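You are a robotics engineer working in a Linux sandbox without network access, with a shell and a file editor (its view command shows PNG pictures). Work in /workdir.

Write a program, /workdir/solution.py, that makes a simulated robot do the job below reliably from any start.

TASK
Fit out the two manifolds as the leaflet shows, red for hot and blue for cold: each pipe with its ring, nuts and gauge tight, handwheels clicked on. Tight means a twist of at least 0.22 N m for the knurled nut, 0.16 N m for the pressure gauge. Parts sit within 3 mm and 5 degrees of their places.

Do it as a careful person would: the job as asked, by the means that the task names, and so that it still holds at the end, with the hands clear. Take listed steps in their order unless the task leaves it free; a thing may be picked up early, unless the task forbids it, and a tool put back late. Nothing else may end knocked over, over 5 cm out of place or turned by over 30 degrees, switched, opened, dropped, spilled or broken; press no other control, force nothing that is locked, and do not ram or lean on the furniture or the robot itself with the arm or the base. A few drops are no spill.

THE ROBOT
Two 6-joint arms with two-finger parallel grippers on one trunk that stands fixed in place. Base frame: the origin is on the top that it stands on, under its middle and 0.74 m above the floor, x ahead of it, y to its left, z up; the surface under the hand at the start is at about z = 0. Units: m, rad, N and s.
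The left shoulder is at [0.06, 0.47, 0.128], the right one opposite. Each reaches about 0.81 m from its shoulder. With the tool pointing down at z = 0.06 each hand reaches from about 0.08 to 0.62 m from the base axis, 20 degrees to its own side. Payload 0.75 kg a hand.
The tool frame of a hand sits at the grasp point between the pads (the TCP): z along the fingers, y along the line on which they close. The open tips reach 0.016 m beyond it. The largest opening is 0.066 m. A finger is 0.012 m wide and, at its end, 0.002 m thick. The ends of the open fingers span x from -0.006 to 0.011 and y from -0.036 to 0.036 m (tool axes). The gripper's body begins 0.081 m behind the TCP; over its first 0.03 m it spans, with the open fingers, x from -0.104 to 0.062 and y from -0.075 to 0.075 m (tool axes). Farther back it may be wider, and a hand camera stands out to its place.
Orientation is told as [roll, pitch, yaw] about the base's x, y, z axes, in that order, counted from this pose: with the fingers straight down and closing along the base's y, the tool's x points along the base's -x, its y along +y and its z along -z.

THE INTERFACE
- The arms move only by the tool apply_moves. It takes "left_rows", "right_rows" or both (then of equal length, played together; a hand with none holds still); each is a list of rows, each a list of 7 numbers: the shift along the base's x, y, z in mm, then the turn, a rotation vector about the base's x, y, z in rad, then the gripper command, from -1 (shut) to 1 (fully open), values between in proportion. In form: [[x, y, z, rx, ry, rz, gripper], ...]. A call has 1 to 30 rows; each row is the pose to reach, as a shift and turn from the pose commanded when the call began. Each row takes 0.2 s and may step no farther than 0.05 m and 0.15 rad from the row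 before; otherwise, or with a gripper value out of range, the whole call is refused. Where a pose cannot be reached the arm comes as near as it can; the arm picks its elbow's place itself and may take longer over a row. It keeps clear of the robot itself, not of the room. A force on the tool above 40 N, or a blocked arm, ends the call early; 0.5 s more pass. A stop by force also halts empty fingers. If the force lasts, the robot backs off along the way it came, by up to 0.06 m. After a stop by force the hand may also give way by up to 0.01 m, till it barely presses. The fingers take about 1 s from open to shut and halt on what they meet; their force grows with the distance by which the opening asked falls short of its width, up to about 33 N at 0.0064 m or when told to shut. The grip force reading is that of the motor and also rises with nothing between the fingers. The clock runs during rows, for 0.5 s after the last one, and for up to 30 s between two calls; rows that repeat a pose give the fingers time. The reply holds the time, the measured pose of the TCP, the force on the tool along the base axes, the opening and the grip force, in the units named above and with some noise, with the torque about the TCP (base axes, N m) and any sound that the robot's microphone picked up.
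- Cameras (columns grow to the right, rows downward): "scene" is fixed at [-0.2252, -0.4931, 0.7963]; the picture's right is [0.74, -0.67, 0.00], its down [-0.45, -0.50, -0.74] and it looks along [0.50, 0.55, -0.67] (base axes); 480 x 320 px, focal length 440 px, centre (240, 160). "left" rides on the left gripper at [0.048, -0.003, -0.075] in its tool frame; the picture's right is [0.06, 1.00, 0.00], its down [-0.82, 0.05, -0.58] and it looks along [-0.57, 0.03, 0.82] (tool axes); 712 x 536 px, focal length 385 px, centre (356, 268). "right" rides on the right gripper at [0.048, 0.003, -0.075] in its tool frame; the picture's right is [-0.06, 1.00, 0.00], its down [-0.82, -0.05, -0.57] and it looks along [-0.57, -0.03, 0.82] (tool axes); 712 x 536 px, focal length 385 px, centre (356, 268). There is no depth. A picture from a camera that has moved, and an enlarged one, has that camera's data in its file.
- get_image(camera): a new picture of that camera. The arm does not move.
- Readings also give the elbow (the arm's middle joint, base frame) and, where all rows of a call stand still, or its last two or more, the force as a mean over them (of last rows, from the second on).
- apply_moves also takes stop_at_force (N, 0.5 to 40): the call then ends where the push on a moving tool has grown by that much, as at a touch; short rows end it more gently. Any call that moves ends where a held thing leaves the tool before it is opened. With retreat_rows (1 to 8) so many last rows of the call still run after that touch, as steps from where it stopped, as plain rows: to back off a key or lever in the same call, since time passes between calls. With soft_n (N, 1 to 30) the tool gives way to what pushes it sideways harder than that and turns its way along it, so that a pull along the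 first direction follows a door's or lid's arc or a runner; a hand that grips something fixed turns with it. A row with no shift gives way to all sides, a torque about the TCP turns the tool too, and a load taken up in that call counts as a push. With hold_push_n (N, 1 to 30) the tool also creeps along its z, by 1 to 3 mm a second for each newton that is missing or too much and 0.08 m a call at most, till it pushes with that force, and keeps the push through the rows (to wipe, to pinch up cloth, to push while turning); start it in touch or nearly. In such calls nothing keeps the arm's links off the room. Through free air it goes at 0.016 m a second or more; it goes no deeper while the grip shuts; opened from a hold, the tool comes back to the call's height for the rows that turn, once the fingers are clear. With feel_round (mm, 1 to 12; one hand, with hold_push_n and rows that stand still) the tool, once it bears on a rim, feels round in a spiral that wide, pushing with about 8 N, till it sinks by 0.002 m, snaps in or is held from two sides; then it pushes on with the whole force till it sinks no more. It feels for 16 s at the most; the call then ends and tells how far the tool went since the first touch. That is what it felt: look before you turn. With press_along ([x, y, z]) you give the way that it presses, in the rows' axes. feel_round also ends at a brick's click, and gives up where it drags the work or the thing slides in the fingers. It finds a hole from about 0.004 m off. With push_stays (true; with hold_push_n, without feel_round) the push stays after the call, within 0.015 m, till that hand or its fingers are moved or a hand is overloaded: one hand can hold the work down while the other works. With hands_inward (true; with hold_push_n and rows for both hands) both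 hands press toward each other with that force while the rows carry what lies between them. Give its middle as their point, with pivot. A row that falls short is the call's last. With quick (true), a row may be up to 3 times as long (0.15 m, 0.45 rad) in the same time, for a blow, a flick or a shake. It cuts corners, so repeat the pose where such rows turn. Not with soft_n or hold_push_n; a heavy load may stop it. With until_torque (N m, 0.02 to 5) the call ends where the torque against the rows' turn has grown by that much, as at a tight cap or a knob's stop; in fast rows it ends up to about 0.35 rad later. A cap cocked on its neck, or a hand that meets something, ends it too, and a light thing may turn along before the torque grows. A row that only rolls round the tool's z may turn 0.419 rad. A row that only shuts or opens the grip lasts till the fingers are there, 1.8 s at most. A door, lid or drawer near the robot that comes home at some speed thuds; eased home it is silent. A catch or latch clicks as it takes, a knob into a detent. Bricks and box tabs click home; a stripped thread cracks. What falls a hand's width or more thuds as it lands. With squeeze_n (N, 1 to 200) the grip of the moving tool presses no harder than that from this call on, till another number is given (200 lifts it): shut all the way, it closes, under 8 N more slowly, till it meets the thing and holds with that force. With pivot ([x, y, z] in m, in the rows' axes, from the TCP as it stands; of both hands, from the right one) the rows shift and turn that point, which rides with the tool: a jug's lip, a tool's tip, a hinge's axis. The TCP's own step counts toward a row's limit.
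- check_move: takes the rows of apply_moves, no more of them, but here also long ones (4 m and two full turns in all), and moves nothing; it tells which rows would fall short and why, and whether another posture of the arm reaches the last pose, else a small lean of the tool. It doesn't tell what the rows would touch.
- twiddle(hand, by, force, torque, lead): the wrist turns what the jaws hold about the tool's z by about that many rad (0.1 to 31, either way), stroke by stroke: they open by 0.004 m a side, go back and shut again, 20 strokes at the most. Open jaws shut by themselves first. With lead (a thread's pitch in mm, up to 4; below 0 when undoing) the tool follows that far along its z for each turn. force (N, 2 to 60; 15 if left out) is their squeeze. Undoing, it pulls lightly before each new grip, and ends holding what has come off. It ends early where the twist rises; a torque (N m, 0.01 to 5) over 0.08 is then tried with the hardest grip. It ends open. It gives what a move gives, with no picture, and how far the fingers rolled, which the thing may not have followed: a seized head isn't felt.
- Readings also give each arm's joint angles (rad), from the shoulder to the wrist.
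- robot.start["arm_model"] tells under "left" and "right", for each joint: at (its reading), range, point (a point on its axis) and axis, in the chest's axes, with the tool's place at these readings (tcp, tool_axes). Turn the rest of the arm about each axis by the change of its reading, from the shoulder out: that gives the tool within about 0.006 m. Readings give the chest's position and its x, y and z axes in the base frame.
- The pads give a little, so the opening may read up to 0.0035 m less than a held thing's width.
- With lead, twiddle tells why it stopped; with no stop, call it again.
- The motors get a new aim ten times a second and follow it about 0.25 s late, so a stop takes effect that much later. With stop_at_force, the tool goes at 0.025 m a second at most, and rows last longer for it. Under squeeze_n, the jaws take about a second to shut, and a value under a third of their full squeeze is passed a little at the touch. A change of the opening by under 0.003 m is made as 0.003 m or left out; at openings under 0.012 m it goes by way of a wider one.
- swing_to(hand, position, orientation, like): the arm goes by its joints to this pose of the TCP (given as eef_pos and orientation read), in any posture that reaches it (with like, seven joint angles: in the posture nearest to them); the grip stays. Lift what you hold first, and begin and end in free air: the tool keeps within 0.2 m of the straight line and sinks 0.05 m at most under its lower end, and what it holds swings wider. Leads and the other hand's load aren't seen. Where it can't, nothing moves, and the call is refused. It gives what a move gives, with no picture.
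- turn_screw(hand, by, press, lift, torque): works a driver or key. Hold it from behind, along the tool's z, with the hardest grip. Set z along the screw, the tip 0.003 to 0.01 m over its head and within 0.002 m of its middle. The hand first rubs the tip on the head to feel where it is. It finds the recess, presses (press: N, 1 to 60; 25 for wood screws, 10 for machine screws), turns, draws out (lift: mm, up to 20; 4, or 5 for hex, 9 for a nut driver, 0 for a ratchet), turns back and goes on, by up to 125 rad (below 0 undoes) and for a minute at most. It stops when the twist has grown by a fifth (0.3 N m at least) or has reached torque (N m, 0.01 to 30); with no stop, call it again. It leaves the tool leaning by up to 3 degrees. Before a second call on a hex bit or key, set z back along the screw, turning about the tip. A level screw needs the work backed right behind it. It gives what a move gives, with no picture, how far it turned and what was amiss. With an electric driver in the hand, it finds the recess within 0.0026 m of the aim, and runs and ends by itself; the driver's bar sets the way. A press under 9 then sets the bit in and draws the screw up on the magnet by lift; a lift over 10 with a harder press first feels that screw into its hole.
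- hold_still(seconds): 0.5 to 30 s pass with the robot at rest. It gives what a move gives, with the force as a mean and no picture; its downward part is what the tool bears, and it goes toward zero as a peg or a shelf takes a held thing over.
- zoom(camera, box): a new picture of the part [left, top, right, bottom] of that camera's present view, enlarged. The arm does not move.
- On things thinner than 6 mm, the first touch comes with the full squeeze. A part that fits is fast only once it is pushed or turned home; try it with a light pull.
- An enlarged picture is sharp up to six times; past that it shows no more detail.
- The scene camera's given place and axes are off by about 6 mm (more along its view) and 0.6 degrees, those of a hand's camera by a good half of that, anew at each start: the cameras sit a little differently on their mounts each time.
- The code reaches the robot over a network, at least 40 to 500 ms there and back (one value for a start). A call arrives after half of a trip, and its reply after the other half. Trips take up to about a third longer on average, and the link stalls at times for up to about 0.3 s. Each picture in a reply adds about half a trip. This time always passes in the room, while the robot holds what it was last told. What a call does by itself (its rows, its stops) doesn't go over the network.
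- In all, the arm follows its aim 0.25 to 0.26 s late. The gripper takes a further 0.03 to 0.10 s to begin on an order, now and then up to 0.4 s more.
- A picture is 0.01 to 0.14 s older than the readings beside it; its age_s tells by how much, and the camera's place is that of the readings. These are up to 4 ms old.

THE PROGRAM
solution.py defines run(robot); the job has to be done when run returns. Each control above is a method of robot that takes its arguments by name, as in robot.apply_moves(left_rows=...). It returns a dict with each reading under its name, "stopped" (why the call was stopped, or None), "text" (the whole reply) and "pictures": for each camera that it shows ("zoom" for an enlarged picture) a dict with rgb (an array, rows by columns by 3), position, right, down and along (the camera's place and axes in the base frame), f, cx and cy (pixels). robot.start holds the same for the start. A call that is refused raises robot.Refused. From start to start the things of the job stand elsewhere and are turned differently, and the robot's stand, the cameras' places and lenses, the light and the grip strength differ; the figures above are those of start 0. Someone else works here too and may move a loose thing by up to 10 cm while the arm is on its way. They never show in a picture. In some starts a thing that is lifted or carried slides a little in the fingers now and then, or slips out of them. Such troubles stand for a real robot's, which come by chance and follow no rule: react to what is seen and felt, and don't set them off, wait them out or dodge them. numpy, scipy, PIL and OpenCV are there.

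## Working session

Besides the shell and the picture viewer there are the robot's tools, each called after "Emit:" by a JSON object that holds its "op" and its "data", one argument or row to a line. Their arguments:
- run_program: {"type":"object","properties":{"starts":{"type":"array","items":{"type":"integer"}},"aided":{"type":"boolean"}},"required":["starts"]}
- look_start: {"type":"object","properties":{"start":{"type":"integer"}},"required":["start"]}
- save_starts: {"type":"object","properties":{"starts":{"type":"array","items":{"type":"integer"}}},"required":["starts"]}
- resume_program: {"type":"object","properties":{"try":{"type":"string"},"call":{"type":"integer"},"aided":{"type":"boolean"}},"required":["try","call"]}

Start 0 reads:
time: 0.0
left_eef_pos: [0.3266, 0.4009, 0.2531]
left_orientation: [0.004, 0.009, -0.002]
left_wrist_force: [0.7, -0.2, 0.7]
left_wrist_torque: [-0.05, -0.02, 0.03]
left_grip_width: 0.0659
left_gripper_force: 0.1
left_joint angles: [0.255, -0.269, 0.0, 1.773, -0.002, 1.646, 0.253]
left_elbow: [0.0391, 0.4761, 0.4329]
right_eef_pos: [0.3003, -0.4699, 0.3261]
right_orientation: [0.002, 0.007, -0.004]
right_wrist_force: [0.2, -0.8, 0.6]
right_wrist_torque: [-0.02, -0.03, 0.0]
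right_grip_width: 0.0659
right_gripper_force: 0.1
right_joint angles: [-0.002, -0.335, 0.0, 1.585, 0.002, 1.901, 0.002]
right_elbow: [0.0169, -0.4701, 0.4308]
chest position: [0.0, -0.0, 0.1281]
chest axes: [[1.0, 0.0, 0.0], [0.0, 1.0, 0.0], [0.0, 0.0, 1.0]]
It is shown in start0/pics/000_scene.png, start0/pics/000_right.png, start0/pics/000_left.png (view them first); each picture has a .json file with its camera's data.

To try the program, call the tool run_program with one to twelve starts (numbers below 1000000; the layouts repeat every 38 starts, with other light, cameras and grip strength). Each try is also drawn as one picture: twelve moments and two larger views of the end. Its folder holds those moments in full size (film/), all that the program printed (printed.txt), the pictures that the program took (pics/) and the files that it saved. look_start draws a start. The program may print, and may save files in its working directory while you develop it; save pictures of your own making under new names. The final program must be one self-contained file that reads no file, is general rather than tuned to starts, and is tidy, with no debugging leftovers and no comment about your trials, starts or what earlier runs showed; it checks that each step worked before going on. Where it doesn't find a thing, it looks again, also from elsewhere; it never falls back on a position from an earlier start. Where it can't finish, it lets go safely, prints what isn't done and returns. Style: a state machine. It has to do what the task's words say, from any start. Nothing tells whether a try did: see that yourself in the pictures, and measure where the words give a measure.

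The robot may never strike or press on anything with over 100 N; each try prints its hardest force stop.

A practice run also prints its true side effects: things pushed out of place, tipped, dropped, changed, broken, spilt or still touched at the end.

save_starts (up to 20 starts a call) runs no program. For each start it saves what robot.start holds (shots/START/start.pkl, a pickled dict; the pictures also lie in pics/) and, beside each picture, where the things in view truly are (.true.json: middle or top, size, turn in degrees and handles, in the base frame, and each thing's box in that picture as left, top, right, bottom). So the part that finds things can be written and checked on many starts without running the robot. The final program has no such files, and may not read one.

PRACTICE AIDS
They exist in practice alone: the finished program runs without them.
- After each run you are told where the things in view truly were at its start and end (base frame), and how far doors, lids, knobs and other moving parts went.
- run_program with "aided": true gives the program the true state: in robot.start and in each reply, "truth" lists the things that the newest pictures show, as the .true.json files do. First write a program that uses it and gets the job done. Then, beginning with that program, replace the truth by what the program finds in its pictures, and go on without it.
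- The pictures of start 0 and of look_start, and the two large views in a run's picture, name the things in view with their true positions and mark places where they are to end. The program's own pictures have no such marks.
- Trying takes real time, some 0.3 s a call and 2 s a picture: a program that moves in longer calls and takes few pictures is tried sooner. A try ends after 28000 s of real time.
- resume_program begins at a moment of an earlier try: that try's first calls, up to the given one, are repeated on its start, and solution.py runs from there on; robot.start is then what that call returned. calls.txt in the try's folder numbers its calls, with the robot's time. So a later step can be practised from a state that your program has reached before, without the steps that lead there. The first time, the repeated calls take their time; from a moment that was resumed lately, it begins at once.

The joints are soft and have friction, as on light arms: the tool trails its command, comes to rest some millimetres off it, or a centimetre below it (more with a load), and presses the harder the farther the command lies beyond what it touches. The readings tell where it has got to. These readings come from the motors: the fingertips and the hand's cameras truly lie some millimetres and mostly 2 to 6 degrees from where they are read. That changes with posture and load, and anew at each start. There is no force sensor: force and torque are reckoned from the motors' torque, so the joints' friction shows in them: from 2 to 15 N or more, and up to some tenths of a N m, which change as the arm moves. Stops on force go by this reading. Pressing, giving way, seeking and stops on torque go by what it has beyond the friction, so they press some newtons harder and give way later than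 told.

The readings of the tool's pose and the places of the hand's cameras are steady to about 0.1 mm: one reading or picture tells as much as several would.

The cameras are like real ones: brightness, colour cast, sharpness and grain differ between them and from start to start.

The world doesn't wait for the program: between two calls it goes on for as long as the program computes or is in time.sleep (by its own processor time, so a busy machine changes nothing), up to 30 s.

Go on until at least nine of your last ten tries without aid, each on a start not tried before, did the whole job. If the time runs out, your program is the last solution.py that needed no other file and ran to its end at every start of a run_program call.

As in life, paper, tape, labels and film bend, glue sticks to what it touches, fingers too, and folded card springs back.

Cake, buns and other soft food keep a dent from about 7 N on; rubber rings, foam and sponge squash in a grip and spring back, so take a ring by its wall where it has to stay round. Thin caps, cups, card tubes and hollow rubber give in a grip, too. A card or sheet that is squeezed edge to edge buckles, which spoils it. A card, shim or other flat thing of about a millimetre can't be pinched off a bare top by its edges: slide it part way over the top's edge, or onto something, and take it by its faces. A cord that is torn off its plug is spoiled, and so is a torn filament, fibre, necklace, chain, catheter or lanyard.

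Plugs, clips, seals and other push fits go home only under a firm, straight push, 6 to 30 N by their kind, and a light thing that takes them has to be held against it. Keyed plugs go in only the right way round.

```bash
cd /workdir; ls -laR . | head -50; cat start0/pics/*.json; nproc; free -g; python3 -V
```

```text
.:
total 16
drwxr-xr-x  4 agent agent 4096 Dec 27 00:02 .
drwxr-xr-x 22 root  root  4096 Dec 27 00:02 ..
drwxr-xr-x  2 agent agent 4096 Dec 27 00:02 pics
drwxr-xr-x  3 agent agent 4096 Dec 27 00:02 start0

./pics:
total 8
drwxr-xr-x 2 agent agent 4096 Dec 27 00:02 .
drwxr-xr-x 4 agent agent 4096 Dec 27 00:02 ..

./start0:
total 12
drwxr-xr-x 3 agent agent 4096 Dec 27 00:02 .
drwxr-xr-x 4 agent agent 4096 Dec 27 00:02 ..
drwxr-xr-x 2 agent agent 4096 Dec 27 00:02 pics

./start0/pics:
total 1324
drwxr-xr-x 2 agent agent   4096 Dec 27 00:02 .
drwxr-xr-x 3 agent agent   4096 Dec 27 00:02 ..
-rw-r--r-- 1 agent agent    198 Jan  1  1970 000_left.json
-rw-r--r-- 1 agent agent 539493 Jan  1  1970 000_left.png
-rw-r--r-- 1 agent agent    200 Jan  1  1970 000_right.json
-rw-r--r-- 1 agent agent 537393 Jan  1  1970 000_right.png
-rw-r--r-- 1 agent agent    200 Jan  1  1970 000_scene.json
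-rw-r--r-- 1 agent agent 252069 Jan  1  1970 000_scene.png
{"position": [0.2784, 0.3971, 0.3289], "right": [-0.0584, 0.9983, 0.0052], "down": [0.8223, 0.0452, 0.5673], "along": [0.5661, 0.0375, -0.8235], "f": 385.1, "cx": 356.0, "cy": 268.0, "age_s": 0.045}{"position": [0.2522, -0.4677, 0.4018], "right": [0.0646, 0.9979, 0.0029], "down": [0.8216, -0.0548, 0.5674], "along": [0.5664, -0.0343, -0.8234], "f": 385.1, "cx": 356.0, "cy": 268.0, "age_s": 0.034}{"position": [-0.2252, -0.4931, 0.7963], "right": [0.7385, -0.6742, 0.0], "down": [-0.4521, -0.4952, -0.7418], "along": [0.5002, 0.5479, -0.6706], "f": 439.6, "cx": 240.0, "cy": 160.0, "age_s": 0.032}2
               total        used        free      shared  buff/cache   available
Mem:               3           0           3           0           0           3
Swap:              0           0           0
Python 3.13.15
```

View /workdir/start0/pics/000_scene.png

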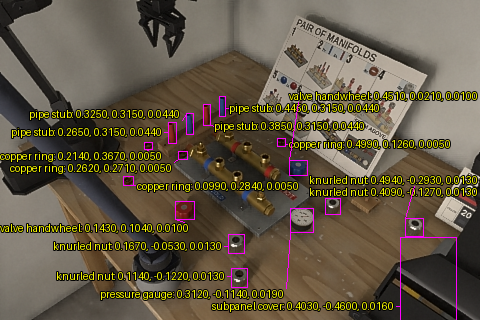

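View /workdir/start0/pics/000_right.png

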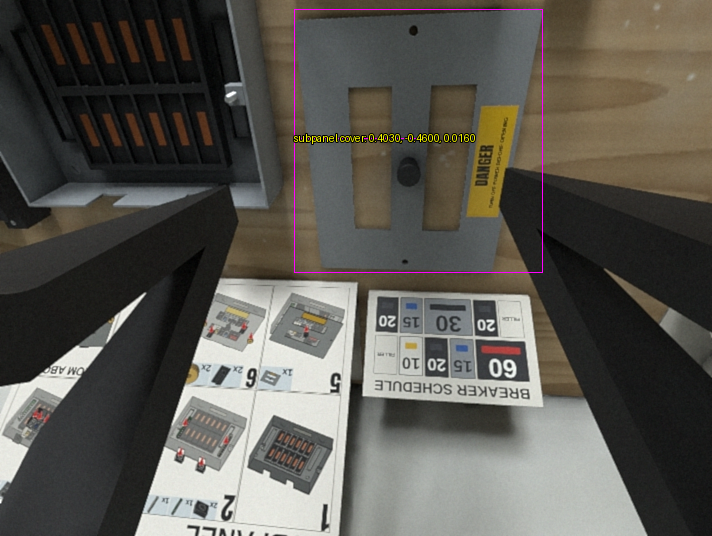

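View /workdir/start0/pics/000_left.png

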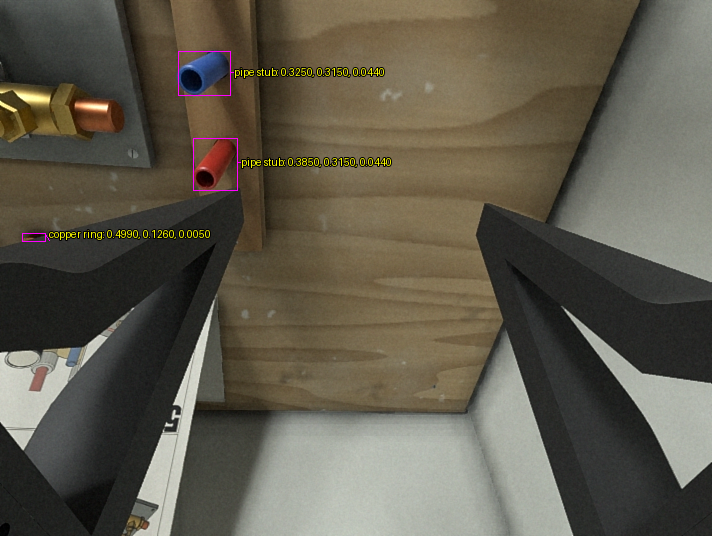

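Emit:
{"op": "save_starts", "data": {
  "starts": [0,1,2,3,4,5,6,7,8,9,10,11,12,13,14,15,16,17,18,19]
}}

```text
shots/0: start.pkl, pics/000_scene.true.json, pics/000_right.true.json, pics/000_left.true.json
shots/1: start.pkl, pics/000_scene.true.json, pics/000_right.true.json, pics/000_left.true.json
shots/2: start.pkl, pics/000_scene.true.json, pics/000_right.true.json, pics/000_left.true.json
shots/3: start.pkl, pics/000_scene.true.json, pics/000_right.true.json, pics/000_left.true.json
shots/4: start.pkl, pics/000_scene.true.json, pics/000_right.true.json, pics/000_left.true.json
shots/5: start.pkl, pics/000_scene.true.json, pics/000_right.true.json, pics/000_left.true.json
shots/6: start.pkl, pics/000_scene.true.json, pics/000_right.true.json, pics/000_left.true.json
shots/7: start.pkl, pics/000_scene.true.json, pics/000_right.true.json, pics/000_left.true.json
shots/8: start.pkl, pics/000_scene.true.json, pics/000_right.true.json, pics/000_left.true.json
shots/9: start.pkl, pics/000_scene.true.json, pics/000_right.true.json, pics/000_left.true.json
shots/10: start.pkl, pics/000_scene.true.json, pics/000_right.true.json, pics/000_left.true.json
shots/11: start.pkl, pics/000_scene.true.json, pics/000_right.true.json, pics/000_left.true.json
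shots/12: start.pkl, pics/000_scene.true.json, pics/000_right.true.json, pics/000_left.true.json
shots/13: start.pkl, pics/000_scene.true.json, pics/000_right.true.json, pics/000_left.true.json
shots/14: start.pkl, pics/000_scene.true.json, pics/000_right.true.json, pics/000_left.true.json
shots/15: start.pkl, pics/000_scene.true.json, pics/000_right.true.json, pics/000_left.true.json
shots/16: start.pkl, pics/000_scene.true.json, pics/000_right.true.json, pics/000_left.true.json
shots/17: start.pkl, pics/000_scene.true.json, pics/000_right.true.json, pics/000_left.true.json
shots/18: start.pkl, pics/000_scene.true.json, pics/000_right.true.json, pics/000_left.true.json
shots/19: start.pkl, pics/000_scene.true.json, pics/000_right.true.json, pics/000_left.true.json
```

Emit:
{"op": "look_start", "data": {
  "start": 1
}}

```text
time: 0.0
left_eef_pos: [0.3056, 0.436, 0.3506]
left_orientation: [0.002, 0.005, 0.0]
left_wrist_force: [0.5, 0.8, 1.4]
left_wrist_torque: [-0.04, 0.03, -0.01]
left_grip_width: 0.066
left_gripper_force: 0.1
left_joint angles: [0.138, -0.283, 0.0, 1.45, -0.002, 1.981, 0.138]
left_elbow: [0.0331, 0.4741, 0.433]
right_eef_pos: [0.3007, -0.4701, 0.3261]
right_orientation: [0.002, 0.007, -0.005]
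right_wrist_force: [0.0, 0.2, -0.1]
right_wrist_torque: [0.0, -0.05, -0.02]
right_grip_width: 0.066
right_gripper_force: 0.2
right_joint angles: [-0.002, -0.335, 0.0, 1.585, 0.002, 1.901, 0.002]
right_elbow: [0.0178, -0.4701, 0.431]
chest position: [-0.0, 0.0001, 0.128]
chest axes: [[1.0, 0.0, 0.0], [0.0, 1.0, 0.0], [0.0, 0.0, 1.0]]
pictures: runs/002_start1/pics/000_scene.png, runs/002_start1/pics/000_right.png, runs/002_start1/pics/000_left.png
```

Emit:
{"op": "save_starts", "data": {
  "starts": [20,21,22,23,24,25,26,27,28,29,30,31,32,33,34,35,36,37]
}}

```text
shots/20: start.pkl, pics/000_scene.true.json, pics/000_right.true.json, pics/000_left.true.json
shots/21: start.pkl, pics/000_scene.true.json, pics/000_right.true.json, pics/000_left.true.json
shots/22: start.pkl, pics/000_scene.true.json, pics/000_right.true.json, pics/000_left.true.json
shots/23: start.pkl, pics/000_scene.true.json, pics/000_right.true.json, pics/000_left.true.json
shots/24: start.pkl, pics/000_scene.true.json, pics/000_right.true.json, pics/000_left.true.json
shots/25: start.pkl, pics/000_scene.true.json, pics/000_right.true.json, pics/000_left.true.json
shots/26: start.pkl, pics/000_scene.true.json, pics/000_right.true.json, pics/000_left.true.json
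shots/27: start.pkl, pics/000_scene.true.json, pics/000_right.true.json, pics/000_left.true.json
shots/28: start.pkl, pics/000_scene.true.json, pics/000_right.true.json, pics/000_left.true.json
shots/29: start.pkl, pics/000_scene.true.json, pics/000_right.true.json, pics/000_left.true.json
shots/30: start.pkl, pics/000_scene.true.json, pics/000_right.true.json, pics/000_left.true.json
shots/31: start.pkl, pics/000_scene.true.json, pics/000_right.true.json, pics/000_left.true.json
shots/32: start.pkl, pics/000_scene.true.json, pics/000_right.true.json, pics/000_left.true.json
shots/33: start.pkl, pics/000_scene.true.json, pics/000_right.true.json, pics/000_left.true.json
shots/34: start.pkl, pics/000_scene.true.json, pics/000_right.true.json, pics/000_left.true.json
shots/35: start.pkl, pics/000_scene.true.json, pics/000_right.true.json, pics/000_left.true.json
shots/36: start.pkl, pics/000_scene.true.json, pics/000_right.true.json, pics/000_left.true.json
shots/37: start.pkl, pics/000_scene.true.json, pics/000_right.true.json, pics/000_left.true.json
```

```bash
cd /workdir; ls -R shots/0 runs; cat shots/0/pics/000_scene.true.json; echo; cat shots/0/pics/000_left.true.json; echo; python3 -c "
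import pickle
s=pickle.load(open('shots/0/start.pkl','rb'))
for k,v in s.items():
    if k=='pictures':
        for c,p in v.items(): print(c,{a:(b if a!='rgb' else b.shape) for a,b in p.items()})
    else: print(k,repr(v))
"; pip list 2>/dev/null
```

```text
runs:
002_start1

runs/002_start1:
pics

runs/002_start1/pics:
000_left.json
000_left.png
000_right.json
000_right.png
000_scene.json
000_scene.png

shots/0:
pics
start.pkl

shots/0/pics:
000_left.json
000_left.png
000_left.true.json
000_right.json
000_right.png
000_right.true.json
000_scene.json
000_scene.png
000_scene.true.json
{"time_s": 0.0, "things": [{"name": "pipe stub", "centre": [0.265, 0.315, 0.044], "size": [0.016, 0.016, 0.08], "yaw": -90.0, "tilt": 0, "foot_top_z": [0.004, 0.084], "box": [168, 122, 176, 143]}, {"name": "copper ring", "centre": [0.214, 0.367, 0.005], "size": [0.022, 0.022, 0.009], "yaw": -176.0, "tilt": 0, "foot_top_z": [0.0, 0.009], "box": [144, 142, 152, 149]}, {"name": "pipe stub", "centre": [0.385, 0.315, 0.044], "size": [0.016, 0.016, 0.08], "yaw": -90.0, "tilt": 0, "foot_top_z": [0.004, 0.084], "box": [203, 104, 210, 125]}, {"name": "copper ring", "centre": [0.262, 0.271, 0.005], "size": [0.022, 0.022, 0.009], "yaw": -174.0, "tilt": 0, "foot_top_z": [0.0, 0.009], "box": [178, 151, 187, 159]}, {"name": "pipe stub", "centre": [0.445, 0.315, 0.044], "size": [0.016, 0.016, 0.08], "yaw": -90.0, "tilt": 0, "foot_top_z": [0.004, 0.084], "box": [219, 96, 225, 116]}, {"name": "copper ring", "centre": [0.099, 0.284, 0.005], "size": [0.022, 0.022, 0.009], "yaw": 104.0, "tilt": 0, "foot_top_z": [0.0, 0.009], "box": [123, 176, 133, 185]}, {"name": "pipe stub", "centre": [0.325, 0.315, 0.044], "size": [0.016, 0.016, 0.08], "yaw": -90.0, "tilt": 0, "foot_top_z": [0.004, 0.084], "box": [186, 113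, 193, 134]}, {"name": "copper ring", "centre": [0.499, 0.126, 0.005], "size": [0.022, 0.022, 0.009], "yaw": -166.0, "tilt": 0, "foot_top_z": [0.0, 0.009], "box": [277, 138, 285, 146]}, {"name": "knurled nut", "centre": [0.114, -0.122, 0.013], "size": [0.033, 0.033, 0.025], "yaw": -5.0, "tilt": 0, "foot_top_z": [0.0, 0.025], "box": [231, 268, 247, 287]}, {"name": "knurled nut", "centre": [0.409, -0.127, 0.013], "size": [0.033, 0.033, 0.025], "yaw": -133.0, "tilt": 0, "foot_top_z": [0.0, 0.025], "box": [325, 198, 340, 214]}, {"name": "knurled nut", "centre": [0.167, -0.053, 0.013], "size": [0.033, 0.033, 0.025], "yaw": -20.0, "tilt": 0, "foot_top_z": [0.0, 0.025], "box": [228, 234, 244, 253]}, {"name": "knurled nut", "centre": [0.494, -0.293, 0.013], "size": [0.033, 0.033, 0.025], "yaw": 101.0, "tilt": 0, "foot_top_z": [0.0, 0.025], "box": [405, 218, 423, 236]}, {"name": "valve handwheel", "centre": [0.143, 0.104, 0.01], "size": [0.044, 0.044, 0.019], "yaw": 97.0, "tilt": 0, "foot_top_z": [0.0, 0.019], "box": [175, 201, 194, 219]}, {"name": "valve handwheel", "centre": [0.451, 0.021, 0.01], "size": [0.044, 0.044, 0.019], "yaw": -101.0, "tilt": 0, "foot_top_z": [0.0, 0.019], "box": [289, 160, 307, 175]}, {"name": "pressure gauge", "centre": [0.312, -0.114, 0.019], "size": [0.05, 0.05, 0.038], "yaw": 99.0, "tilt": 0, "foot_top_z": [0.0, 0.038], "box": [290, 208, 313, 232]}, {"name": "subpanel cover", "centre": [0.403, -0.46, 0.016], "size": [0.265, 0.21, 0.031], "yaw": -180.0, "tilt": 0, "foot_top_z": [0.0, 0.031], "box": [400, 237, 456, 320]}]}
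{"time_s": 0.0, "things": [{"name": "pipe stub", "centre": [0.265, 0.315, 0.044], "size": [0.016, 0.016, 0.08], "yaw": -90.0, "tilt": 0, "foot_top_z": [0.004, 0.084]}, {"name": "copper ring", "centre": [0.214, 0.367, 0.005], "size": [0.022, 0.022, 0.009], "yaw": -176.0, "tilt": 0, "foot_top_z": [0.0, 0.009]}, {"name": "pipe stub", "centre": [0.385, 0.315, 0.044], "size": [0.016, 0.016, 0.08], "yaw": -90.0, "tilt": 0, "foot_top_z": [0.004, 0.084], "box": [193, 138, 237, 190]}, {"name": "copper ring", "centre": [0.262, 0.271, 0.005], "size": [0.022, 0.022, 0.009], "yaw": -174.0, "tilt": 0, "foot_top_z": [0.0, 0.009]}, {"name": "pipe stub", "centre": [0.445, 0.315, 0.044], "size": [0.016, 0.016, 0.08], "yaw": -90.0, "tilt": 0, "foot_top_z": [0.004, 0.084]}, {"name": "copper ring", "centre": [0.099, 0.284, 0.005], "size": [0.022, 0.022, 0.009], "yaw": 104.0, "tilt": 0, "foot_top_z": [0.0, 0.009]}, {"name": "pipe stub", "centre": [0.325, 0.315, 0.044], "size": [0.016, 0.016, 0.08], "yaw": -90.0, "tilt": 0, "foot_top_z": [0.004, 0.084], "box": [178, 51, 230, 95]}, {"name": "copper ring", "centre": [0.499, 0.126, 0.005], "size": [0.022, 0.022, 0.009], "yaw": -166.0, "tilt": 0, "foot_top_z": [0.0, 0.009], "box": [22, 233, 45, 241]}, {"name": "knurled nut", "centre": [0.114, -0.122, 0.013], "size": [0.033, 0.033, 0.025], "yaw": -5.0, "tilt": 0, "foot_top_z": [0.0, 0.025]}, {"name": "knurled nut", "centre": [0.409, -0.127, 0.013], "size": [0.033, 0.033, 0.025], "yaw": -133.0, "tilt": 0, "foot_top_z": [0.0, 0.025]}, {"name": "knurled nut", "centre": [0.167, -0.053, 0.013], "size": [0.033, 0.033, 0.025], "yaw": -20.0, "tilt": 0, "foot_top_z": [0.0, 0.025]}, {"name": "knurled nut", "centre": [0.494, -0.293, 0.013], "size": [0.033, 0.033, 0.025], "yaw": 101.0, "tilt": 0, "foot_top_z":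 [0.0, 0.025]}, {"name": "valve handwheel", "centre": [0.143, 0.104, 0.01], "size": [0.044, 0.044, 0.019], "yaw": 97.0, "tilt": 0, "foot_top_z": [0.0, 0.019]}, {"name": "valve handwheel", "centre": [0.451, 0.021, 0.01], "size": [0.044, 0.044, 0.019], "yaw": -101.0, "tilt": 0, "foot_top_z": [0.0, 0.019]}, {"name": "pressure gauge", "centre": [0.312, -0.114, 0.019], "size": [0.05, 0.05, 0.038], "yaw": 99.0, "tilt": 0, "foot_top_z": [0.0, 0.038]}, {"name": "subpanel cover", "centre": [0.403, -0.46, 0.016], "size": [0.265, 0.21, 0.031], "yaw": -180.0, "tilt": 0, "foot_top_z": [0.0, 0.031]}]}
stopped None
text 'time: 0.0\nleft_eef_pos: [0.3266, 0.4009, 0.2531]\nleft_orientation: [0.004, 0.009, -0.002]\nleft_wrist_force: [0.7, -0.2, 0.7]\nleft_wrist_torque: [-0.05, -0.02, 0.03]\nleft_grip_width: 0.0659\nleft_gripper_force: 0.1\nleft_joint angles: [0.255, -0.269, 0.0, 1.773, -0.002, 1.646, 0.253]\nleft_elbow: [0.0391, 0.4761, 0.4329]\nright_eef_pos: [0.3003, -0.4699, 0.3261]\nright_orientation: [0.002, 0.007, -0.004]\nright_wrist_force: [0.2, -0.8, 0.6]\nright_wrist_torque: [-0.02, -0.03, 0.0]\nright_grip_width: 0.0659\nright_gripper_force: 0.1\nright_joint angles: [-0.002, -0.335, 0.0, 1.585, 0.002, 1.901, 0.002]\nright_elbow: [0.0169, -0.4701, 0.4308]\nchest position: [0.0, -0.0, 0.1281]\nchest axes: [[1.0, 0.0, 0.0], [0.0, 1.0, 0.0], [0.0, 0.0, 1.0]]'
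time 0.0
left_eef_pos [0.3266, 0.4009, 0.2531]
left_orientation [0.004, 0.009, -0.002]
left_wrist_force [0.7, -0.2, 0.7]
left_wrist_torque [-0.05, -0.02, 0.03]
left_grip_width 0.0659
left_gripper_force 0.1
left_joint angles [0.255, -0.269, 0.0, 1.773, -0.002, 1.646, 0.253]
left_elbow [0.0391, 0.4761, 0.4329]
right_eef_pos [0.3003, -0.4699, 0.3261]
right_orientation [0.002, 0.007, -0.004]
right_wrist_force [0.2, -0.8, 0.6]
right_wrist_torque [-0.02, -0.03, 0.0]
right_grip_width 0.0659
right_gripper_force 0.1
right_joint angles [-0.002, -0.335, 0.0, 1.585, 0.002, 1.901, 0.002]
right_elbow [0.0169, -0.4701, 0.4308]
chest position [0.0, -0.0, 0.1281]
chest axes [[1.0, 0.0, 0.0], [0.0, 1.0, 0.0], [0.0, 0.0, 1.0]]
scene {'position': array([-0.2252, -0.4931,  0.7963]), 'right': array([ 0.7385, -0.6742,  0.    ]), 'down': array([-0.4521, -0.4952, -0.7418]), 'along': array([ 0.5002,  0.5479, -0.6706]), 'f': 439.6, 'cx': 240.0, 'cy': 160.0, 'age_s': 0.032, 'rgb': (320, 480, 3)}
right {'position': array([ 0.2522, -0.4677,  0.4018]), 'right': array([0.0646, 0.9979, 0.0029]), 'down': array([ 0.8216, -0.0548,  0.5674]), 'along': array([ 0.5664, -0.0343, -0.8234]), 'f': 385.1, 'cx': 356.0, 'cy': 268.0, 'age_s': 0.034, 'rgb': (536, 712, 3)}
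left {'position': array([0.2784, 0.3971, 0.3289]), 'right': array([-0.0584,  0.9983,  0.0052]), 'down': array([0.8223, 0.0452, 0.5673]), 'along': array([ 0.5661,  0.0375, -0.8235]), 'f': 385.1, 'cx': 356.0, 'cy': 268.0, 'age_s': 0.045, 'rgb': (536, 712, 3)}
arm_model {'left': {'at': [0.25517, -0.26826, 0.0, 1.77291, -0.00122, 1.64654, 0.25307], 'range': [[-3.05433, 3.05433], [-1.81514, 1.22173], [0.0, 0.0], [0.03491, 3.10669], [-3.05433, 3.05433], [-1.8326, 2.19911], [-3.05433, 3.05433]], 'point': [[0.06, 0.47, -0.048], [0.06, 0.47, 0.0], [0.06, 0.47, 0.0], [0.0386, 0.4756, 0.3051], [0.2317, 0.4252, 0.3183], [0.3283, 0.4, 0.3249], [0.3273, 0.4004, 0.2202]], 'axis': [[0.0, 0.0, -1.0], [0.2524, 0.9676, 0.0], [0.0, 0.0, 0.0], [0.2524, 0.9676, 0.0], [-0.9655, 0.2519, -0.0661], [0.2523, 0.9676, 0.0013], [0.009, -0.0037, 1.0]], 'slides': [False, False, False, False, False, False, False], 'tcp': [0.3266, 0.4007, 0.1252], 'tool_axes': [[-1.0, 0.0013, 0.0082], [0.0013, 1.0, 0.0037], [-0.0082, 0.0037, -1.0]]}, 'right': {'at': [-0.00175, -0.33598, 0.0, 1.58458, 0.00244, 1.90119, 0.00244], 'range': [[-3.05433, 3.05433], [-1.81514, 1.22173], [0.0, 0.0], [0.03491, 3.10669], [-3.05433, 3.05433], [-1.8326, 2.19911], [-3.05433, 3.05433]], 'point': [[0.06, -0.47, -0.048], [0.06, -0.47, 0.0], [0.06, -0.47, 0.0], [0.0173, -0.4699, 0.3029], [0.207, -0.4703, 0.3662], [0.3019, -0.4704, 0.3979], [0.301, -0.4702, 0.2931]], 'axis': [[0.0, 0.0, 1.0], [0.0018, 1.0, 0.0], [0.0, 0.0, 0.0], [0.0018, 1.0, 0.0], [0.9486, -0.0017, 0.3166], [0.0011, 1.0, 0.0023], [-0.0083, 0.0023, -1.0]], 'slides': [False, False, False, False, False, False, False], 'tcp': [0.3003, -0.47, 0.1981], 'tool_axes': [[-1.0, 0.0044, 0.0075], [0.0044, 1.0, 0.0022], [-0.0075, 0.0023, -1.0]]}}
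```

View /workdir/runs/002_start1/pics/000_scene.png

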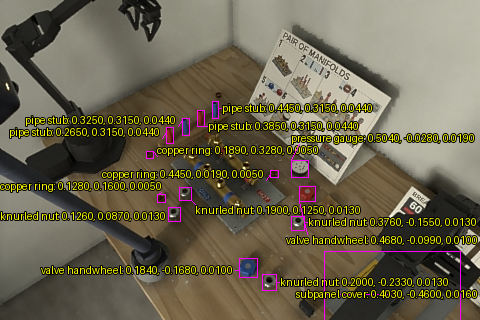

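```bash
cd /workdir; mkdir -p v; python3 -c "
import pickle,numpy as np
from PIL import Image
for g in range(2):
  ims=[pickle.load(open(f'shots/{i}/start.pkl','rb'))['pictures']['scene']['rgb'] for i in range(g*12,g*12+12)]
  M=np.vstack([np.hstack(ims[r*3:r*3+3]) for r in range(4)])
  Image.fromarray(M).save(f'v/m{g}.png')
import json
for i in range(38):
  t=json.load(open(f'shots/{i}/pics/000_scene.true.json'))['things']
  print(i,' '.join(f\"{x['name'].split()[-1][:4]}({x['centre'][0]:.2f},{x['centre'][1]:.2f})\" for x in sorted(t,key=lambda x:x['name']) if x['name'] not in ('pipe stub',)), len([x for x in t if x['name']=='pipe stub']))
"
cat > solution.py <<'E'
def run(robot):
    robot.zoom(camera="scene", box=[260,10,420,190])
    robot.zoom(camera="scene", box=[290,15,370,75])
    robot.zoom(camera="scene", box=[160,110,320,240])
    robot.zoom(camera="scene", box=[190,130,270,190])
    r=robot.zoom(camera="scene", box=[0,0,480,320])
    print({k:v for k,v in r.items() if k!='pictures'})
    print({k:(v if k!='rgb' else v.shape) for k,v in r['pictures']['zoom'].items()})
    print([a for a in dir(robot)])
E
```

```text
0 ring(0.21,0.37) ring(0.26,0.27) ring(0.10,0.28) ring(0.50,0.13) nut(0.11,-0.12) nut(0.41,-0.13) nut(0.17,-0.05) nut(0.49,-0.29) gaug(0.31,-0.11) cove(0.40,-0.46) hand(0.14,0.10) hand(0.45,0.02) 4
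1 ring(0.53,0.41) ring(0.13,0.16) ring(0.45,0.02) ring(0.19,0.33) nut(0.13,0.09) nut(0.19,0.12) nut(0.20,-0.23) nut(0.38,-0.15) gaug(0.50,-0.03) cove(0.40,-0.46) hand(0.47,-0.10) hand(0.18,-0.17) 4
2 entr(0.23,-0.31) ring(0.25,0.50) ring(0.48,0.29) ring(0.51,0.37) nut(0.41,-0.10) nut(0.29,-0.21) nut(0.16,0.14) nut(0.35,-0.06) bar(0.23,-0.41) gaug(0.49,-0.14) hand(0.11,-0.01) hand(0.44,0.16) 4
3 ring(0.49,0.49) ring(0.44,0.14) ring(0.23,0.42) ring(0.49,0.03) nut(0.26,-0.12) nut(0.12,-0.15) nut(0.23,-0.28) nut(0.48,-0.04) gaug(0.33,-0.16) cove(0.40,-0.46) hand(0.12,0.09) hand(0.16,-0.27) 4
4 ring(0.56,0.38) ring(0.47,0.26) ring(0.23,0.46) ring(0.05,0.19) nut(0.46,0.09) nut(0.20,-0.16) nut(0.46,-0.01) nut(0.26,-0.06) gaug(0.17,-0.09) cove(0.40,-0.41) hand(0.48,0.16) hand(0.33,-0.11) 4
5 ring(0.61,0.46) ring(0.48,0.34) ring(0.31,0.59) ring(0.35,0.64) nut(0.29,0.03) nut(0.10,-0.04) nut(0.58,-0.08) nut(0.14,0.17) gaug(0.43,-0.13) cove(0.40,-0.31) hand(0.07,0.10) hand(0.29,-0.08) 4
6 card(0.62,-0.35) entr(0.23,-0.29) ring(0.47,0.47) nut(0.15,-0.24) nut(0.31,-0.13) nut(0.20,-0.01) nut(0.47,-0.22) gaug(0.47,0.07) cove(0.40,-0.41) hand(0.17,-0.15) hand(0.47,-0.03) 4
7 ring(0.34,0.55) ring(0.44,0.62) ring(0.43,0.37) ring(0.48,0.10) nut(0.18,-0.04) nut(0.24,-0.17) nut(0.14,0.17) nut(0.52,-0.17) bar(0.23,-0.41) gaug(0.38,0.02) hand(0.36,-0.19) hand(0.36,-0.07) 4
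8 ring(0.33,0.42) ring(0.52,0.31) ring(0.46,0.26) ring(0.45,0.18) nut(0.16,0.02) nut(0.20,-0.16) nut(0.50,-0.25) nut(0.17,-0.08) gaug(0.44,-0.15) cove(0.40,-0.41) hand(0.51,0.03) hand(0.36,-0.22) 4
9 entr(0.23,-0.29) ring(0.45,0.43) ring(0.47,0.15) ring(0.37,0.53) nut(0.29,-0.07) nut(0.57,-0.19) nut(0.16,0.15) nut(0.15,-0.11) leaf(0.63,0.11) gaug(0.38,-0.22) hand(0.39,-0.08) hand(0.15,0.08) 4
10 ring(0.26,0.32) ring(0.47,0.41) ring(0.47,0.25) ring(0.39,0.49) nut(0.45,0.17) nut(0.23,-0.22) nut(0.12,0.05) nut(0.40,-0.23) gaug(0.40,-0.06) cove(0.40,-0.41) hand(0.32,-0.12) hand(0.49,0.09) 4
11 ring(0.14,0.37) ring(0.44,0.51) ring(0.15,0.31) ring(0.51,0.47) nut(0.48,0.23) nut(0.23,-0.09) nut(0.40,-0.07) nut(0.39,-0.19) gaug(0.47,0.00) cove(0.40,-0.36) hand(0.13,0.14) hand(0.47,0.14) 4
12 card(0.62,-0.35) entr(0.23,-0.36) entr(0.23,-0.29) ring(0.49,0.30) ring(0.46,0.24) nut(0.16,0.14) bar(0.23,-0.47) gaug(0.26,-0.18) cove(0.40,-0.41) hand(0.39,-0.16) hand(0.48,0.15) 4
13 ring(0.38,0.42) ring(0.51,0.27) ring(0.19,0.41) ring(0.52,0.11) nut(0.29,-0.08) nut(0.46,-0.04) nut(0.43,0.25) nut(0.16,-0.01) leaf(0.65,0.18) gaug(0.50,0.16) hand(0.35,-0.25) hand(0.38,-0.07) 4
14 ring(0.19,0.12) ring(0.12,0.29) ring(0.45,0.25) ring(0.41,0.48) nut(0.25,-0.21) nut(0.39,-0.17) nut(0.42,-0.06) nut(0.18,-0.09) gaug(0.42,0.15) cove(0.40,-0.41) hand(0.49,0.02) hand(0.59,-0.14) 4
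15 card(0.62,-0.35) ring(0.27,0.47) ring(0.53,0.30) nut(0.32,-0.18) nut(0.42,-0.26) nut(0.51,0.06) nut(0.46,0.20) bar(0.23,-0.47) gaug(0.45,-0.17) cove(0.40,-0.41) hand(0.25,-0.18) hand(0.45,-0.02) 4
16 ring(0.17,0.21) ring(0.56,0.39) ring(0.09,0.28) ring(0.63,0.42) nut(0.11,0.03) nut(0.14,-0.03) nut(0.32,-0.11) nut(0.57,-0.19) gaug(0.40,-0.20) cove(0.40,-0.41) hand(0.48,0.10) hand(0.48,-0.04) 4
17 entr(0.23,-0.36) ring(0.50,0.23) ring(0.51,0.30) nut(0.43,-0.18) nut(0.48,0.12) nut(0.14,0.23) nut(0.17,-0.01) bar(0.23,-0.47) gaug(0.17,-0.11) cove(0.40,-0.41) hand(0.35,-0.20) hand(0.48,0.05) 4
18 ring(0.28,0.56) ring(0.08,0.32) ring(0.49,0.31) ring(0.35,0.45) nut(0.12,0.04) nut(0.50,-0.21) nut(0.48,0.22) nut(0.10,-0.05) gaug(0.29,-0.22) cove(0.40,-0.41) hand(0.22,-0.04) hand(0.18,0.17) 4
19 ring(0.12,0.32) ring(0.19,0.29) ring(0.47,0.18) ring(0.43,0.39) nut(0.18,-0.01) nut(0.29,-0.13) nut(0.50,-0.00) nut(0.40,-0.10) gaug(0.20,-0.13) cove(0.40,-0.46) hand(0.31,-0.21) hand(0.54,-0.23) 4
20 entr(0.23,-0.36) ring(0.51,0.14) ring(0.17,0.29) ring(0.48,0.44) ring(0.50,0.27) nut(0.34,-0.07) nut(0.41,-0.09) nut(0.17,-0.20) nut(0.08,0.05) gaug(0.51,-0.07) hand(0.20,-0.07) hand(0.58,-0.14) 4
21 ring(0.57,0.38) ring(0.23,0.37) ring(0.45,0.18) ring(0.45,0.04) nut(0.29,-0.31) nut(0.16,-0.01) nut(0.15,0.21) nut(0.56,-0.24) gaug(0.38,-0.20) cove(0.40,-0.46) hand(0.21,-0.25) hand(0.23,-0.14) 4
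22 entr(0.23,-0.34) ring(0.14,0.23) ring(0.38,0.39) ring(0.45,0.18) nut(0.07,-0.21) nut(0.18,0.00) nut(0.49,-0.04) nut(0.23,-0.17) gaug(0.50,0.17) cove(0.40,-0.46) hand(0.36,-0.30) hand(0.46,0.07) 4
23 ring(0.19,0.58) ring(0.49,0.34) ring(0.35,0.58) ring(0.18,0.53) nut(0.43,-0.11) nut(0.32,-0.06) nut(0.18,0.22) nut(0.16,0.05) gaug(0.45,0.02) cove(0.40,-0.31) hand(0.47,0.10) hand(0.60,-0.04) 4
24 entr(0.23,-0.41) ring(0.19,0.38) ring(0.49,0.36) ring(0.31,0.50) ring(0.09,0.19) nut(0.46,0.10) nut(0.47,0.01) nut(0.43,-0.23) nut(0.13,-0.05) gaug(0.50,-0.08) hand(0.38,-0.15) hand(0.50,0.21) 4
25 ring(0.38,0.61) ring(0.47,0.26) ring(0.48,0.39) ring(0.19,0.42) nut(0.25,0.00) nut(0.36,-0.07) nut(0.14,0.24) nut(0.39,-0.14) gaug(0.20,0.08) cove(0.40,-0.31) hand(0.34,0.02) hand(0.58,0.02) 4
26 entr(0.23,-0.41) ring(0.48,0.00) ring(0.16,0.06) ring(0.45,0.20) ring(0.49,0.43) nut(0.48,-0.09) nut(0.38,-0.15) nut(0.17,-0.09) nut(0.37,-0.25) gaug(0.54,-0.18) hand(0.44,0.07) hand(0.04,-0.12) 4
27 entr(0.23,-0.26) ring(0.14,0.32) ring(0.32,0.42) ring(0.46,0.36) nut(0.30,-0.01) nut(0.50,0.16) nut(0.48,0.09) nut(0.58,-0.07) gaug(0.22,0.10) cove(0.40,-0.31) hand(0.39,-0.05) hand(0.44,-0.14) 4
28 ring(0.50,0.15) ring(0.45,0.28) ring(0.23,0.45) ring(0.32,0.53) nut(0.15,0.19) nut(0.10,-0.12) nut(0.30,-0.11) nut(0.31,-0.21) gaug(0.51,-0.20) cove(0.40,-0.41) hand(0.41,-0.12) hand(0.07,0.10) 4
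29 ring(0.49,0.29) ring(0.13,0.26) ring(0.19,0.47) ring(0.43,0.52) nut(0.38,-0.05) nut(0.15,0.13) nut(0.49,0.06) nut(0.23,-0.07) gaug(0.47,-0.03) cove(0.40,-0.41) hand(0.39,-0.17) hand(0.25,-0.19) 4
30 card(0.62,-0.35) entr(0.23,-0.36) entr(0.23,-0.29) ring(0.55,0.37) ring(0.49,0.29) ring(0.47,0.24) nut(0.17,0.11) nut(0.35,-0.06) nut(0.41,-0.10) bar(0.23,-0.47) gaug(0.44,0.13) cove(0.40,-0.41) 4
31 ring(0.14,0.11) ring(0.19,0.34) ring(0.38,0.48) ring(0.53,0.44) nut(0.16,-0.13) nut(0.33,-0.07) nut(0.28,-0.15) nut(0.44,0.09) gaug(0.50,0.02) cove(0.40,-0.41) hand(0.40,-0.20) hand(0.46,0.17) 4
32 ring(0.14,0.36) ring(0.32,0.54) ring(0.48,0.52) ring(0.51,0.16) nut(0.20,-0.05) nut(0.35,-0.22) nut(0.14,-0.14) nut(0.44,-0.23) gaug(0.44,-0.09) cove(0.40,-0.41) hand(0.15,0.16) hand(0.31,-0.07) 4
33 ring(0.49,0.26) ring(0.16,0.32) ring(0.28,0.42) ring(0.55,0.45) nut(0.07,0.06) nut(0.38,-0.17) nut(0.17,-0.09) nut(0.49,0.03) gaug(0.50,-0.18) cove(0.40,-0.41) hand(0.48,0.19) hand(0.36,-0.10) 4
34 ring(0.56,0.44) ring(0.46,0.26) ring(0.18,0.47) ring(0.51,0.56) nut(0.46,0.14) nut(0.16,-0.13) nut(0.12,0.10) nut(0.50,-0.19) gaug(0.52,0.24) cove(0.40,-0.36) hand(0.38,-0.04) hand(0.30,-0.16) 4
35 ring(0.30,0.46) ring(0.50,0.21) ring(0.10,0.30) ring(0.17,0.23) nut(0.28,-0.14) nut(0.37,-0.10) nut(0.37,-0.20) nut(0.13,0.06) gaug(0.18,-0.19) cove(0.40,-0.41) hand(0.49,0.11) hand(0.15,-0.08) 4
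36 entr(0.23,-0.34) ring(0.46,0.03) ring(0.18,0.17) ring(0.51,0.14) nut(0.05,-0.09) nut(0.48,-0.03) nut(0.31,-0.16) nut(0.19,-0.24) leaf(0.65,0.08) gaug(0.29,-0.14) hand(0.38,-0.23) hand(0.40,-0.14) 4
37 entr(0.23,-0.34) ring(0.58,0.35) ring(0.36,0.42) ring(0.45,0.20) nut(0.47,-0.02) nut(0.28,-0.23) nut(0.33,-0.16) nut(0.51,0.13) gaug(0.21,-0.12) cove(0.40,-0.46) hand(0.16,-0.25) hand(0.42,-0.19) 4
```

Emit:
{"op": "run_program", "data": {
  "starts": [0],
  "aided": true
}}

```text
start 0: the program ran to its end; ended at 2 s after 5 calls; force stops 0; side effects: none; picture: runs/004_start0/film.png
truly, at the start (base frame, m): pipe stub middle [0.265, 0.315, 0.044], turned -90.0 degrees; copper ring middle [0.214, 0.367, 0.005], turned -176.0 degrees; pipe stub middle [0.385, 0.315, 0.044], turned -90.0 degrees; copper ring middle [0.262, 0.271, 0.005], turned -174.0 degrees; pipe stub middle [0.445, 0.315, 0.044], turned -90.0 degrees; copper ring middle [0.099, 0.284, 0.005], turned 104.0 degrees; pipe stub middle [0.325, 0.315, 0.044], turned -90.0 degrees; copper ring middle [0.499, 0.126, 0.005], turned -166.0 degrees; knurled nut middle [0.114, -0.122, 0.013], turned -5.0 degrees; knurled nut middle [0.409, -0.127, 0.013], turned -133.0 degrees; knurled nut middle [0.167, -0.053, 0.013], turned -20.0 degrees; knurled nut middle [0.494, -0.293, 0.013], turned 101.0 degrees; valve handwheel middle [0.143, 0.104, 0.01], turned 97.0 degrees; valve handwheel middle [0.451, 0.021, 0.01], turned -101.0 degrees; pressure gauge middle [0.312, -0.114, 0.019], turned 99.0 degrees; subpanel cover middle [0.403, -0.46, 0.016], turned -180.0 degrees
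truly, at the end (base frame, m): pipe stub middle [0.265, 0.315, 0.044], turned -90.0 degrees; copper ring middle [0.214, 0.367, 0.005], turned -176.0 degrees; pipe stub middle [0.385, 0.315, 0.044], turned -90.0 degrees; copper ring middle [0.262, 0.271, 0.005], turned -174.0 degrees; pipe stub middle [0.445, 0.315, 0.044], turned -90.0 degrees; copper ring middle [0.099, 0.284, 0.005], turned 104.0 degrees; pipe stub middle [0.325, 0.315, 0.044], turned -90.0 degrees; copper ring middle [0.499, 0.126, 0.005], turned -166.0 degrees; knurled nut middle [0.114, -0.122, 0.013], turned -5.0 degrees; knurled nut middle [0.409, -0.127, 0.013], turned -133.0 degrees; knurled nut middle [0.167, -0.053, 0.013], turned -20.0 degrees; knurled nut middle [0.494, -0.293, 0.013], turned 101.0 degrees; valve handwheel middle [0.143, 0.104, 0.01], turned 97.0 degrees; valve handwheel middle [0.451, 0.021, 0.01], turned -101.0 degrees; pressure gauge middle [0.312, -0.114, 0.019], turned 99.0 degrees; subpanel cover middle [0.403, -0.46, 0.016], turned -180.0 degrees
22, 0.009], 'yaw': -174.0, 'tilt': 0, 'foot_top_z': [0.0, 0.009]}, {'name': 'pipe stub', 'centre': [0.445, 0.315, 0.044], 'size': [0.016, 0.016, 0.08], 'yaw': -90.0, 'tilt': 0, 'foot_top_z': [0.004, 0.084]}, {'name': 'copper ring', 'centre': [0.099, 0.284, 0.005], 'size': [0.022, 0.022, 0.009], 'yaw': 104.0, 'tilt': 0, 'foot_top_z': [0.0, 0.009]}, {'name': 'pipe stub', 'centre': [0.325, 0.315, 0.044], 'size': [0.016, 0.016, 0.08], 'yaw': -90.0, 'tilt': 0, 'foot_top_z': [0.004, 0.084]}, {'name': 'copper ring', 'centre': [0.499, 0.126, 0.005], 'size': [0.022, 0.022, 0.009], 'yaw': -166.0, 'tilt': 0, 'foot_top_z': [0.0, 0.009]}, {'name': 'knurled nut', 'centre': [0.114, -0.122, 0.013], 'size': [0.033, 0.033, 0.025], 'yaw': -5.0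, 'tilt': 0, 'foot_top_z': [0.0, 0.025]}, {'name': 'knurled nut', 'centre': [0.409, -0.127, 0.013], 'size': [0.033, 0.033, 0.025], 'yaw': -133.0, 'tilt': 0, 'foot_top_z': [0.0, 0.025]}, {'name': 'knurled nut', 'centre': [0.167, -0.053, 0.013], 'size': [0.033, 0.033, 0.025], 'yaw': -20.0, 'tilt': 0, 'foot_top_z': [0.0, 0.025]}, {'name': 'knurled nut', 'centre': [0.494, -0.293, 0.013], 'size': [0.033, 0.033, 0.025], 'yaw': 101.0, 'tilt': 0, 'foot_top_z': [0.0, 0.025]}, {'name': 'valve handwheel', 'centre': [0.143, 0.104, 0.01], 'size': [0.044, 0.044, 0.019], 'yaw': 97.0, 'tilt': 0, 'foot_top_z': [0.0, 0.019]}, {'name': 'valve handwheel', 'centre': [0.451, 0.021, 0.01], 'size': [0.044, 0.044, 0.019], 'yaw': -101.0, 'tilt': 0, 'foot_top_z': [0.0, 0.019]}, {'name': 'pressure gauge', 'centre': [0.312, -0.114, 0.019], 'size': [0.05, 0.05, 0.038], 'yaw': 99.0, 'tilt': 0, 'foot_top_z': [0.0, 0.038]}, {'name': 'subpanel cover', 'centre': [0.403, -0.46, 0.016], 'size': [0.265, 0.21, 0.031], 'yaw': -180.0, 'tilt': 0, 'foot_top_z': [0.0, 0.031]}]}
{'position': array([-0.2252, -0.4931,  0.7963]), 'right': array([ 0.7385, -0.6742,  0.    ]), 'down': array([-0.4521, -0.4952, -0.7418]), 'along': array([ 0.5002,  0.5479, -0.6706]), 'f': 439.6, 'cx': 240.0, 'cy': 160.0, 'age_s': 0.04, 'rgb': (320, 480, 3)}
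['Refused', '__class__', '__delattr__', '__dict__', '__dir__', '__doc__', '__eq__', '__firstlineno__', '__format__', '__ge__', '__getattr__', '__getattribute__', '__getstate__', '__gt__', '__hash__', '__init__', '__init_subclass__', '__le__', '__lt__', '__module__', '__ne__', '__new__', '__reduce__', '__reduce_ex__', '__repr__', '__setattr__', '__sizeof__', '__static_attributes__', '__str__', '__subclasshook__', '__weakref__', '_answer', '_n', 'start']
```

View /workdir/v/m0.png

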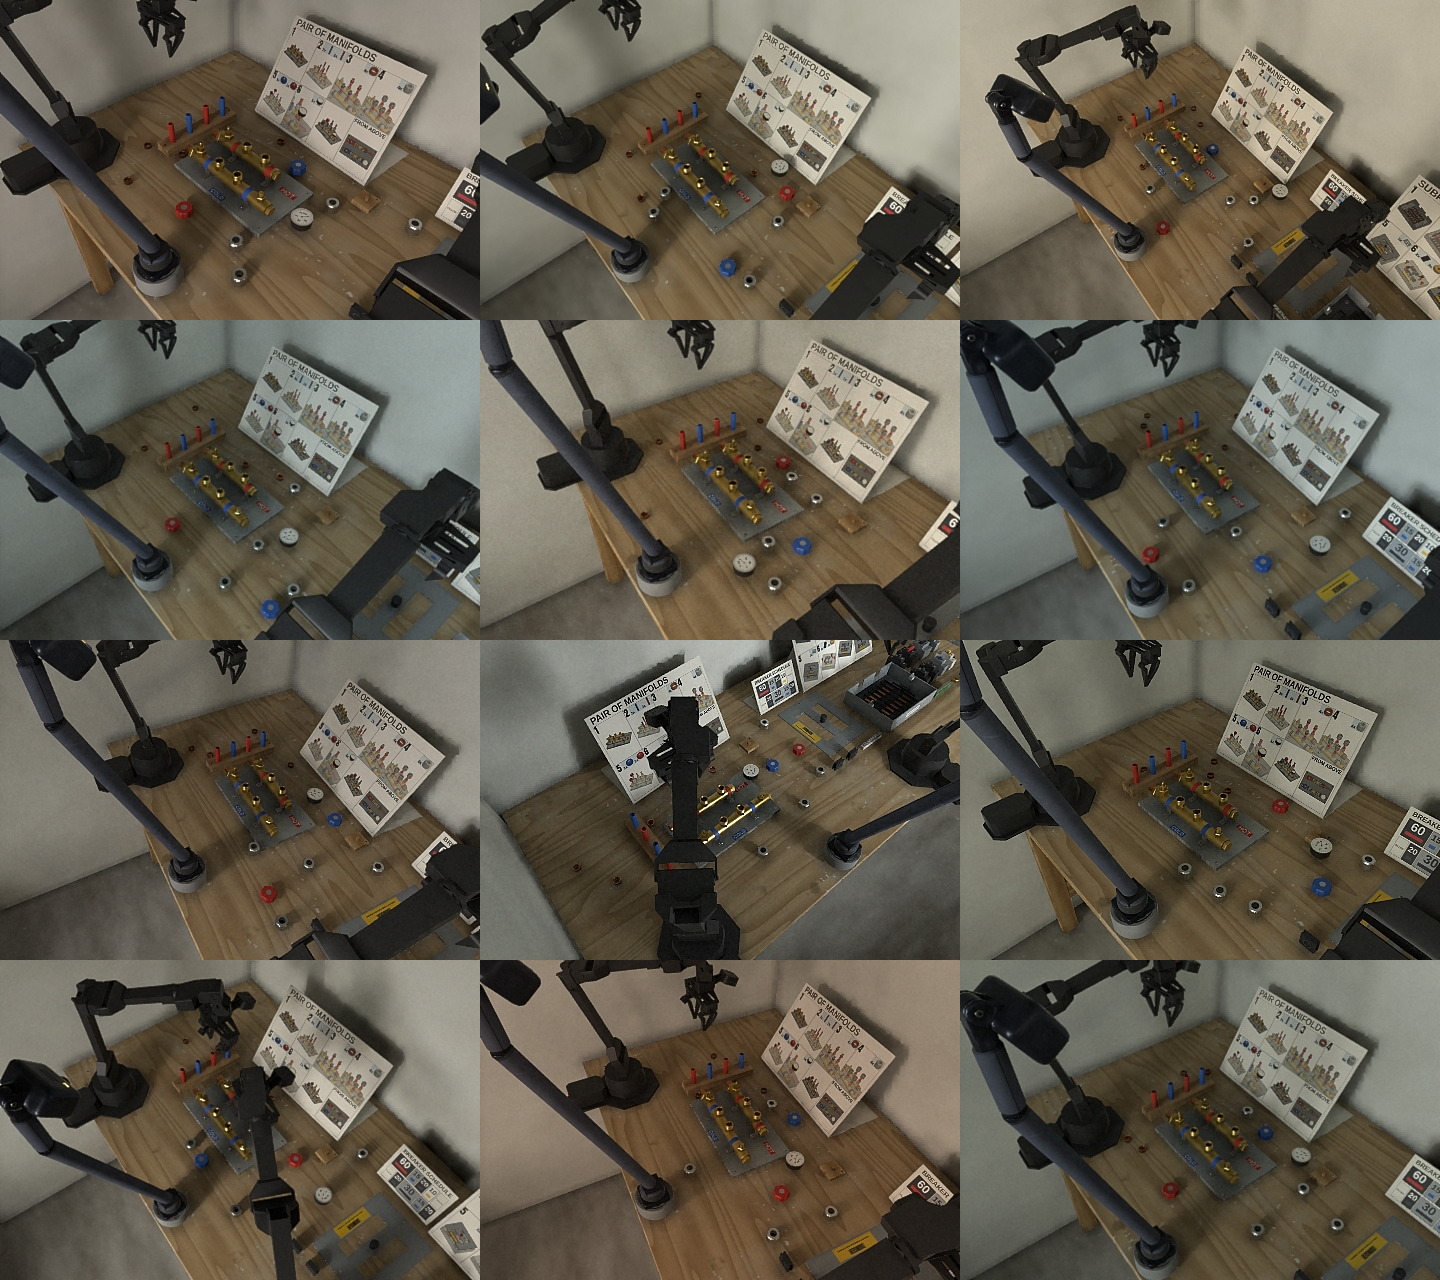

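```bash
cd /workdir; ls -R runs/004_start0; cat runs/004_start0/calls.txt; python3 -c "
from PIL import Image
import glob
for f in sorted(glob.glob('runs/004_start0/pics/*.png')): print(f, Image.open(f).size)
"; cat runs/004_start0/pics/001*.json
```

```text
runs/004_start0:
calls.txt
film
film.png
pics
printed.txt
solution.py

runs/004_start0/film:
00_0s.png
01_0s.png
02_0s.png
03_0s.png
04_0s.png
05_0s.png
06_2s.png
07_2s.png
08_2s.png
09_2s.png
10_2s.png
11_2s.png

runs/004_start0/pics:
000_left.json
000_left.png
000_right.json
000_right.png
000_scene.json
000_scene.png
001_zoom.json
001_zoom.png
002_zoom.json
002_zoom.png
003_zoom.json
003_zoom.png
004_zoom.json
004_zoom.png
005_zoom.json
005_zoom.png
1 0.2 s zoom
2 0.5 s zoom
3 0.9 s zoom
4 1.3 s zoom
5 1.7 s zoom
runs/004_start0/pics/000_left.png (712, 536)
runs/004_start0/pics/000_right.png (712, 536)
runs/004_start0/pics/000_scene.png (480, 320)
runs/004_start0/pics/001_zoom.png (480, 320)
runs/004_start0/pics/002_zoom.png (480, 320)
runs/004_start0/pics/003_zoom.png (480, 320)
runs/004_start0/pics/004_zoom.png (480, 320)
runs/004_start0/pics/005_zoom.png (480, 320)
{"position": [-0.2252, -0.4931, 0.7963], "right": [0.7385, -0.6742, 0.0], "down": [-0.4521, -0.4952, -0.7418], "along": [0.5002, 0.5479, -0.6706], "f": 781.5, "cx": 62.2, "cy": 266.7, "age_s": 0.025}
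```

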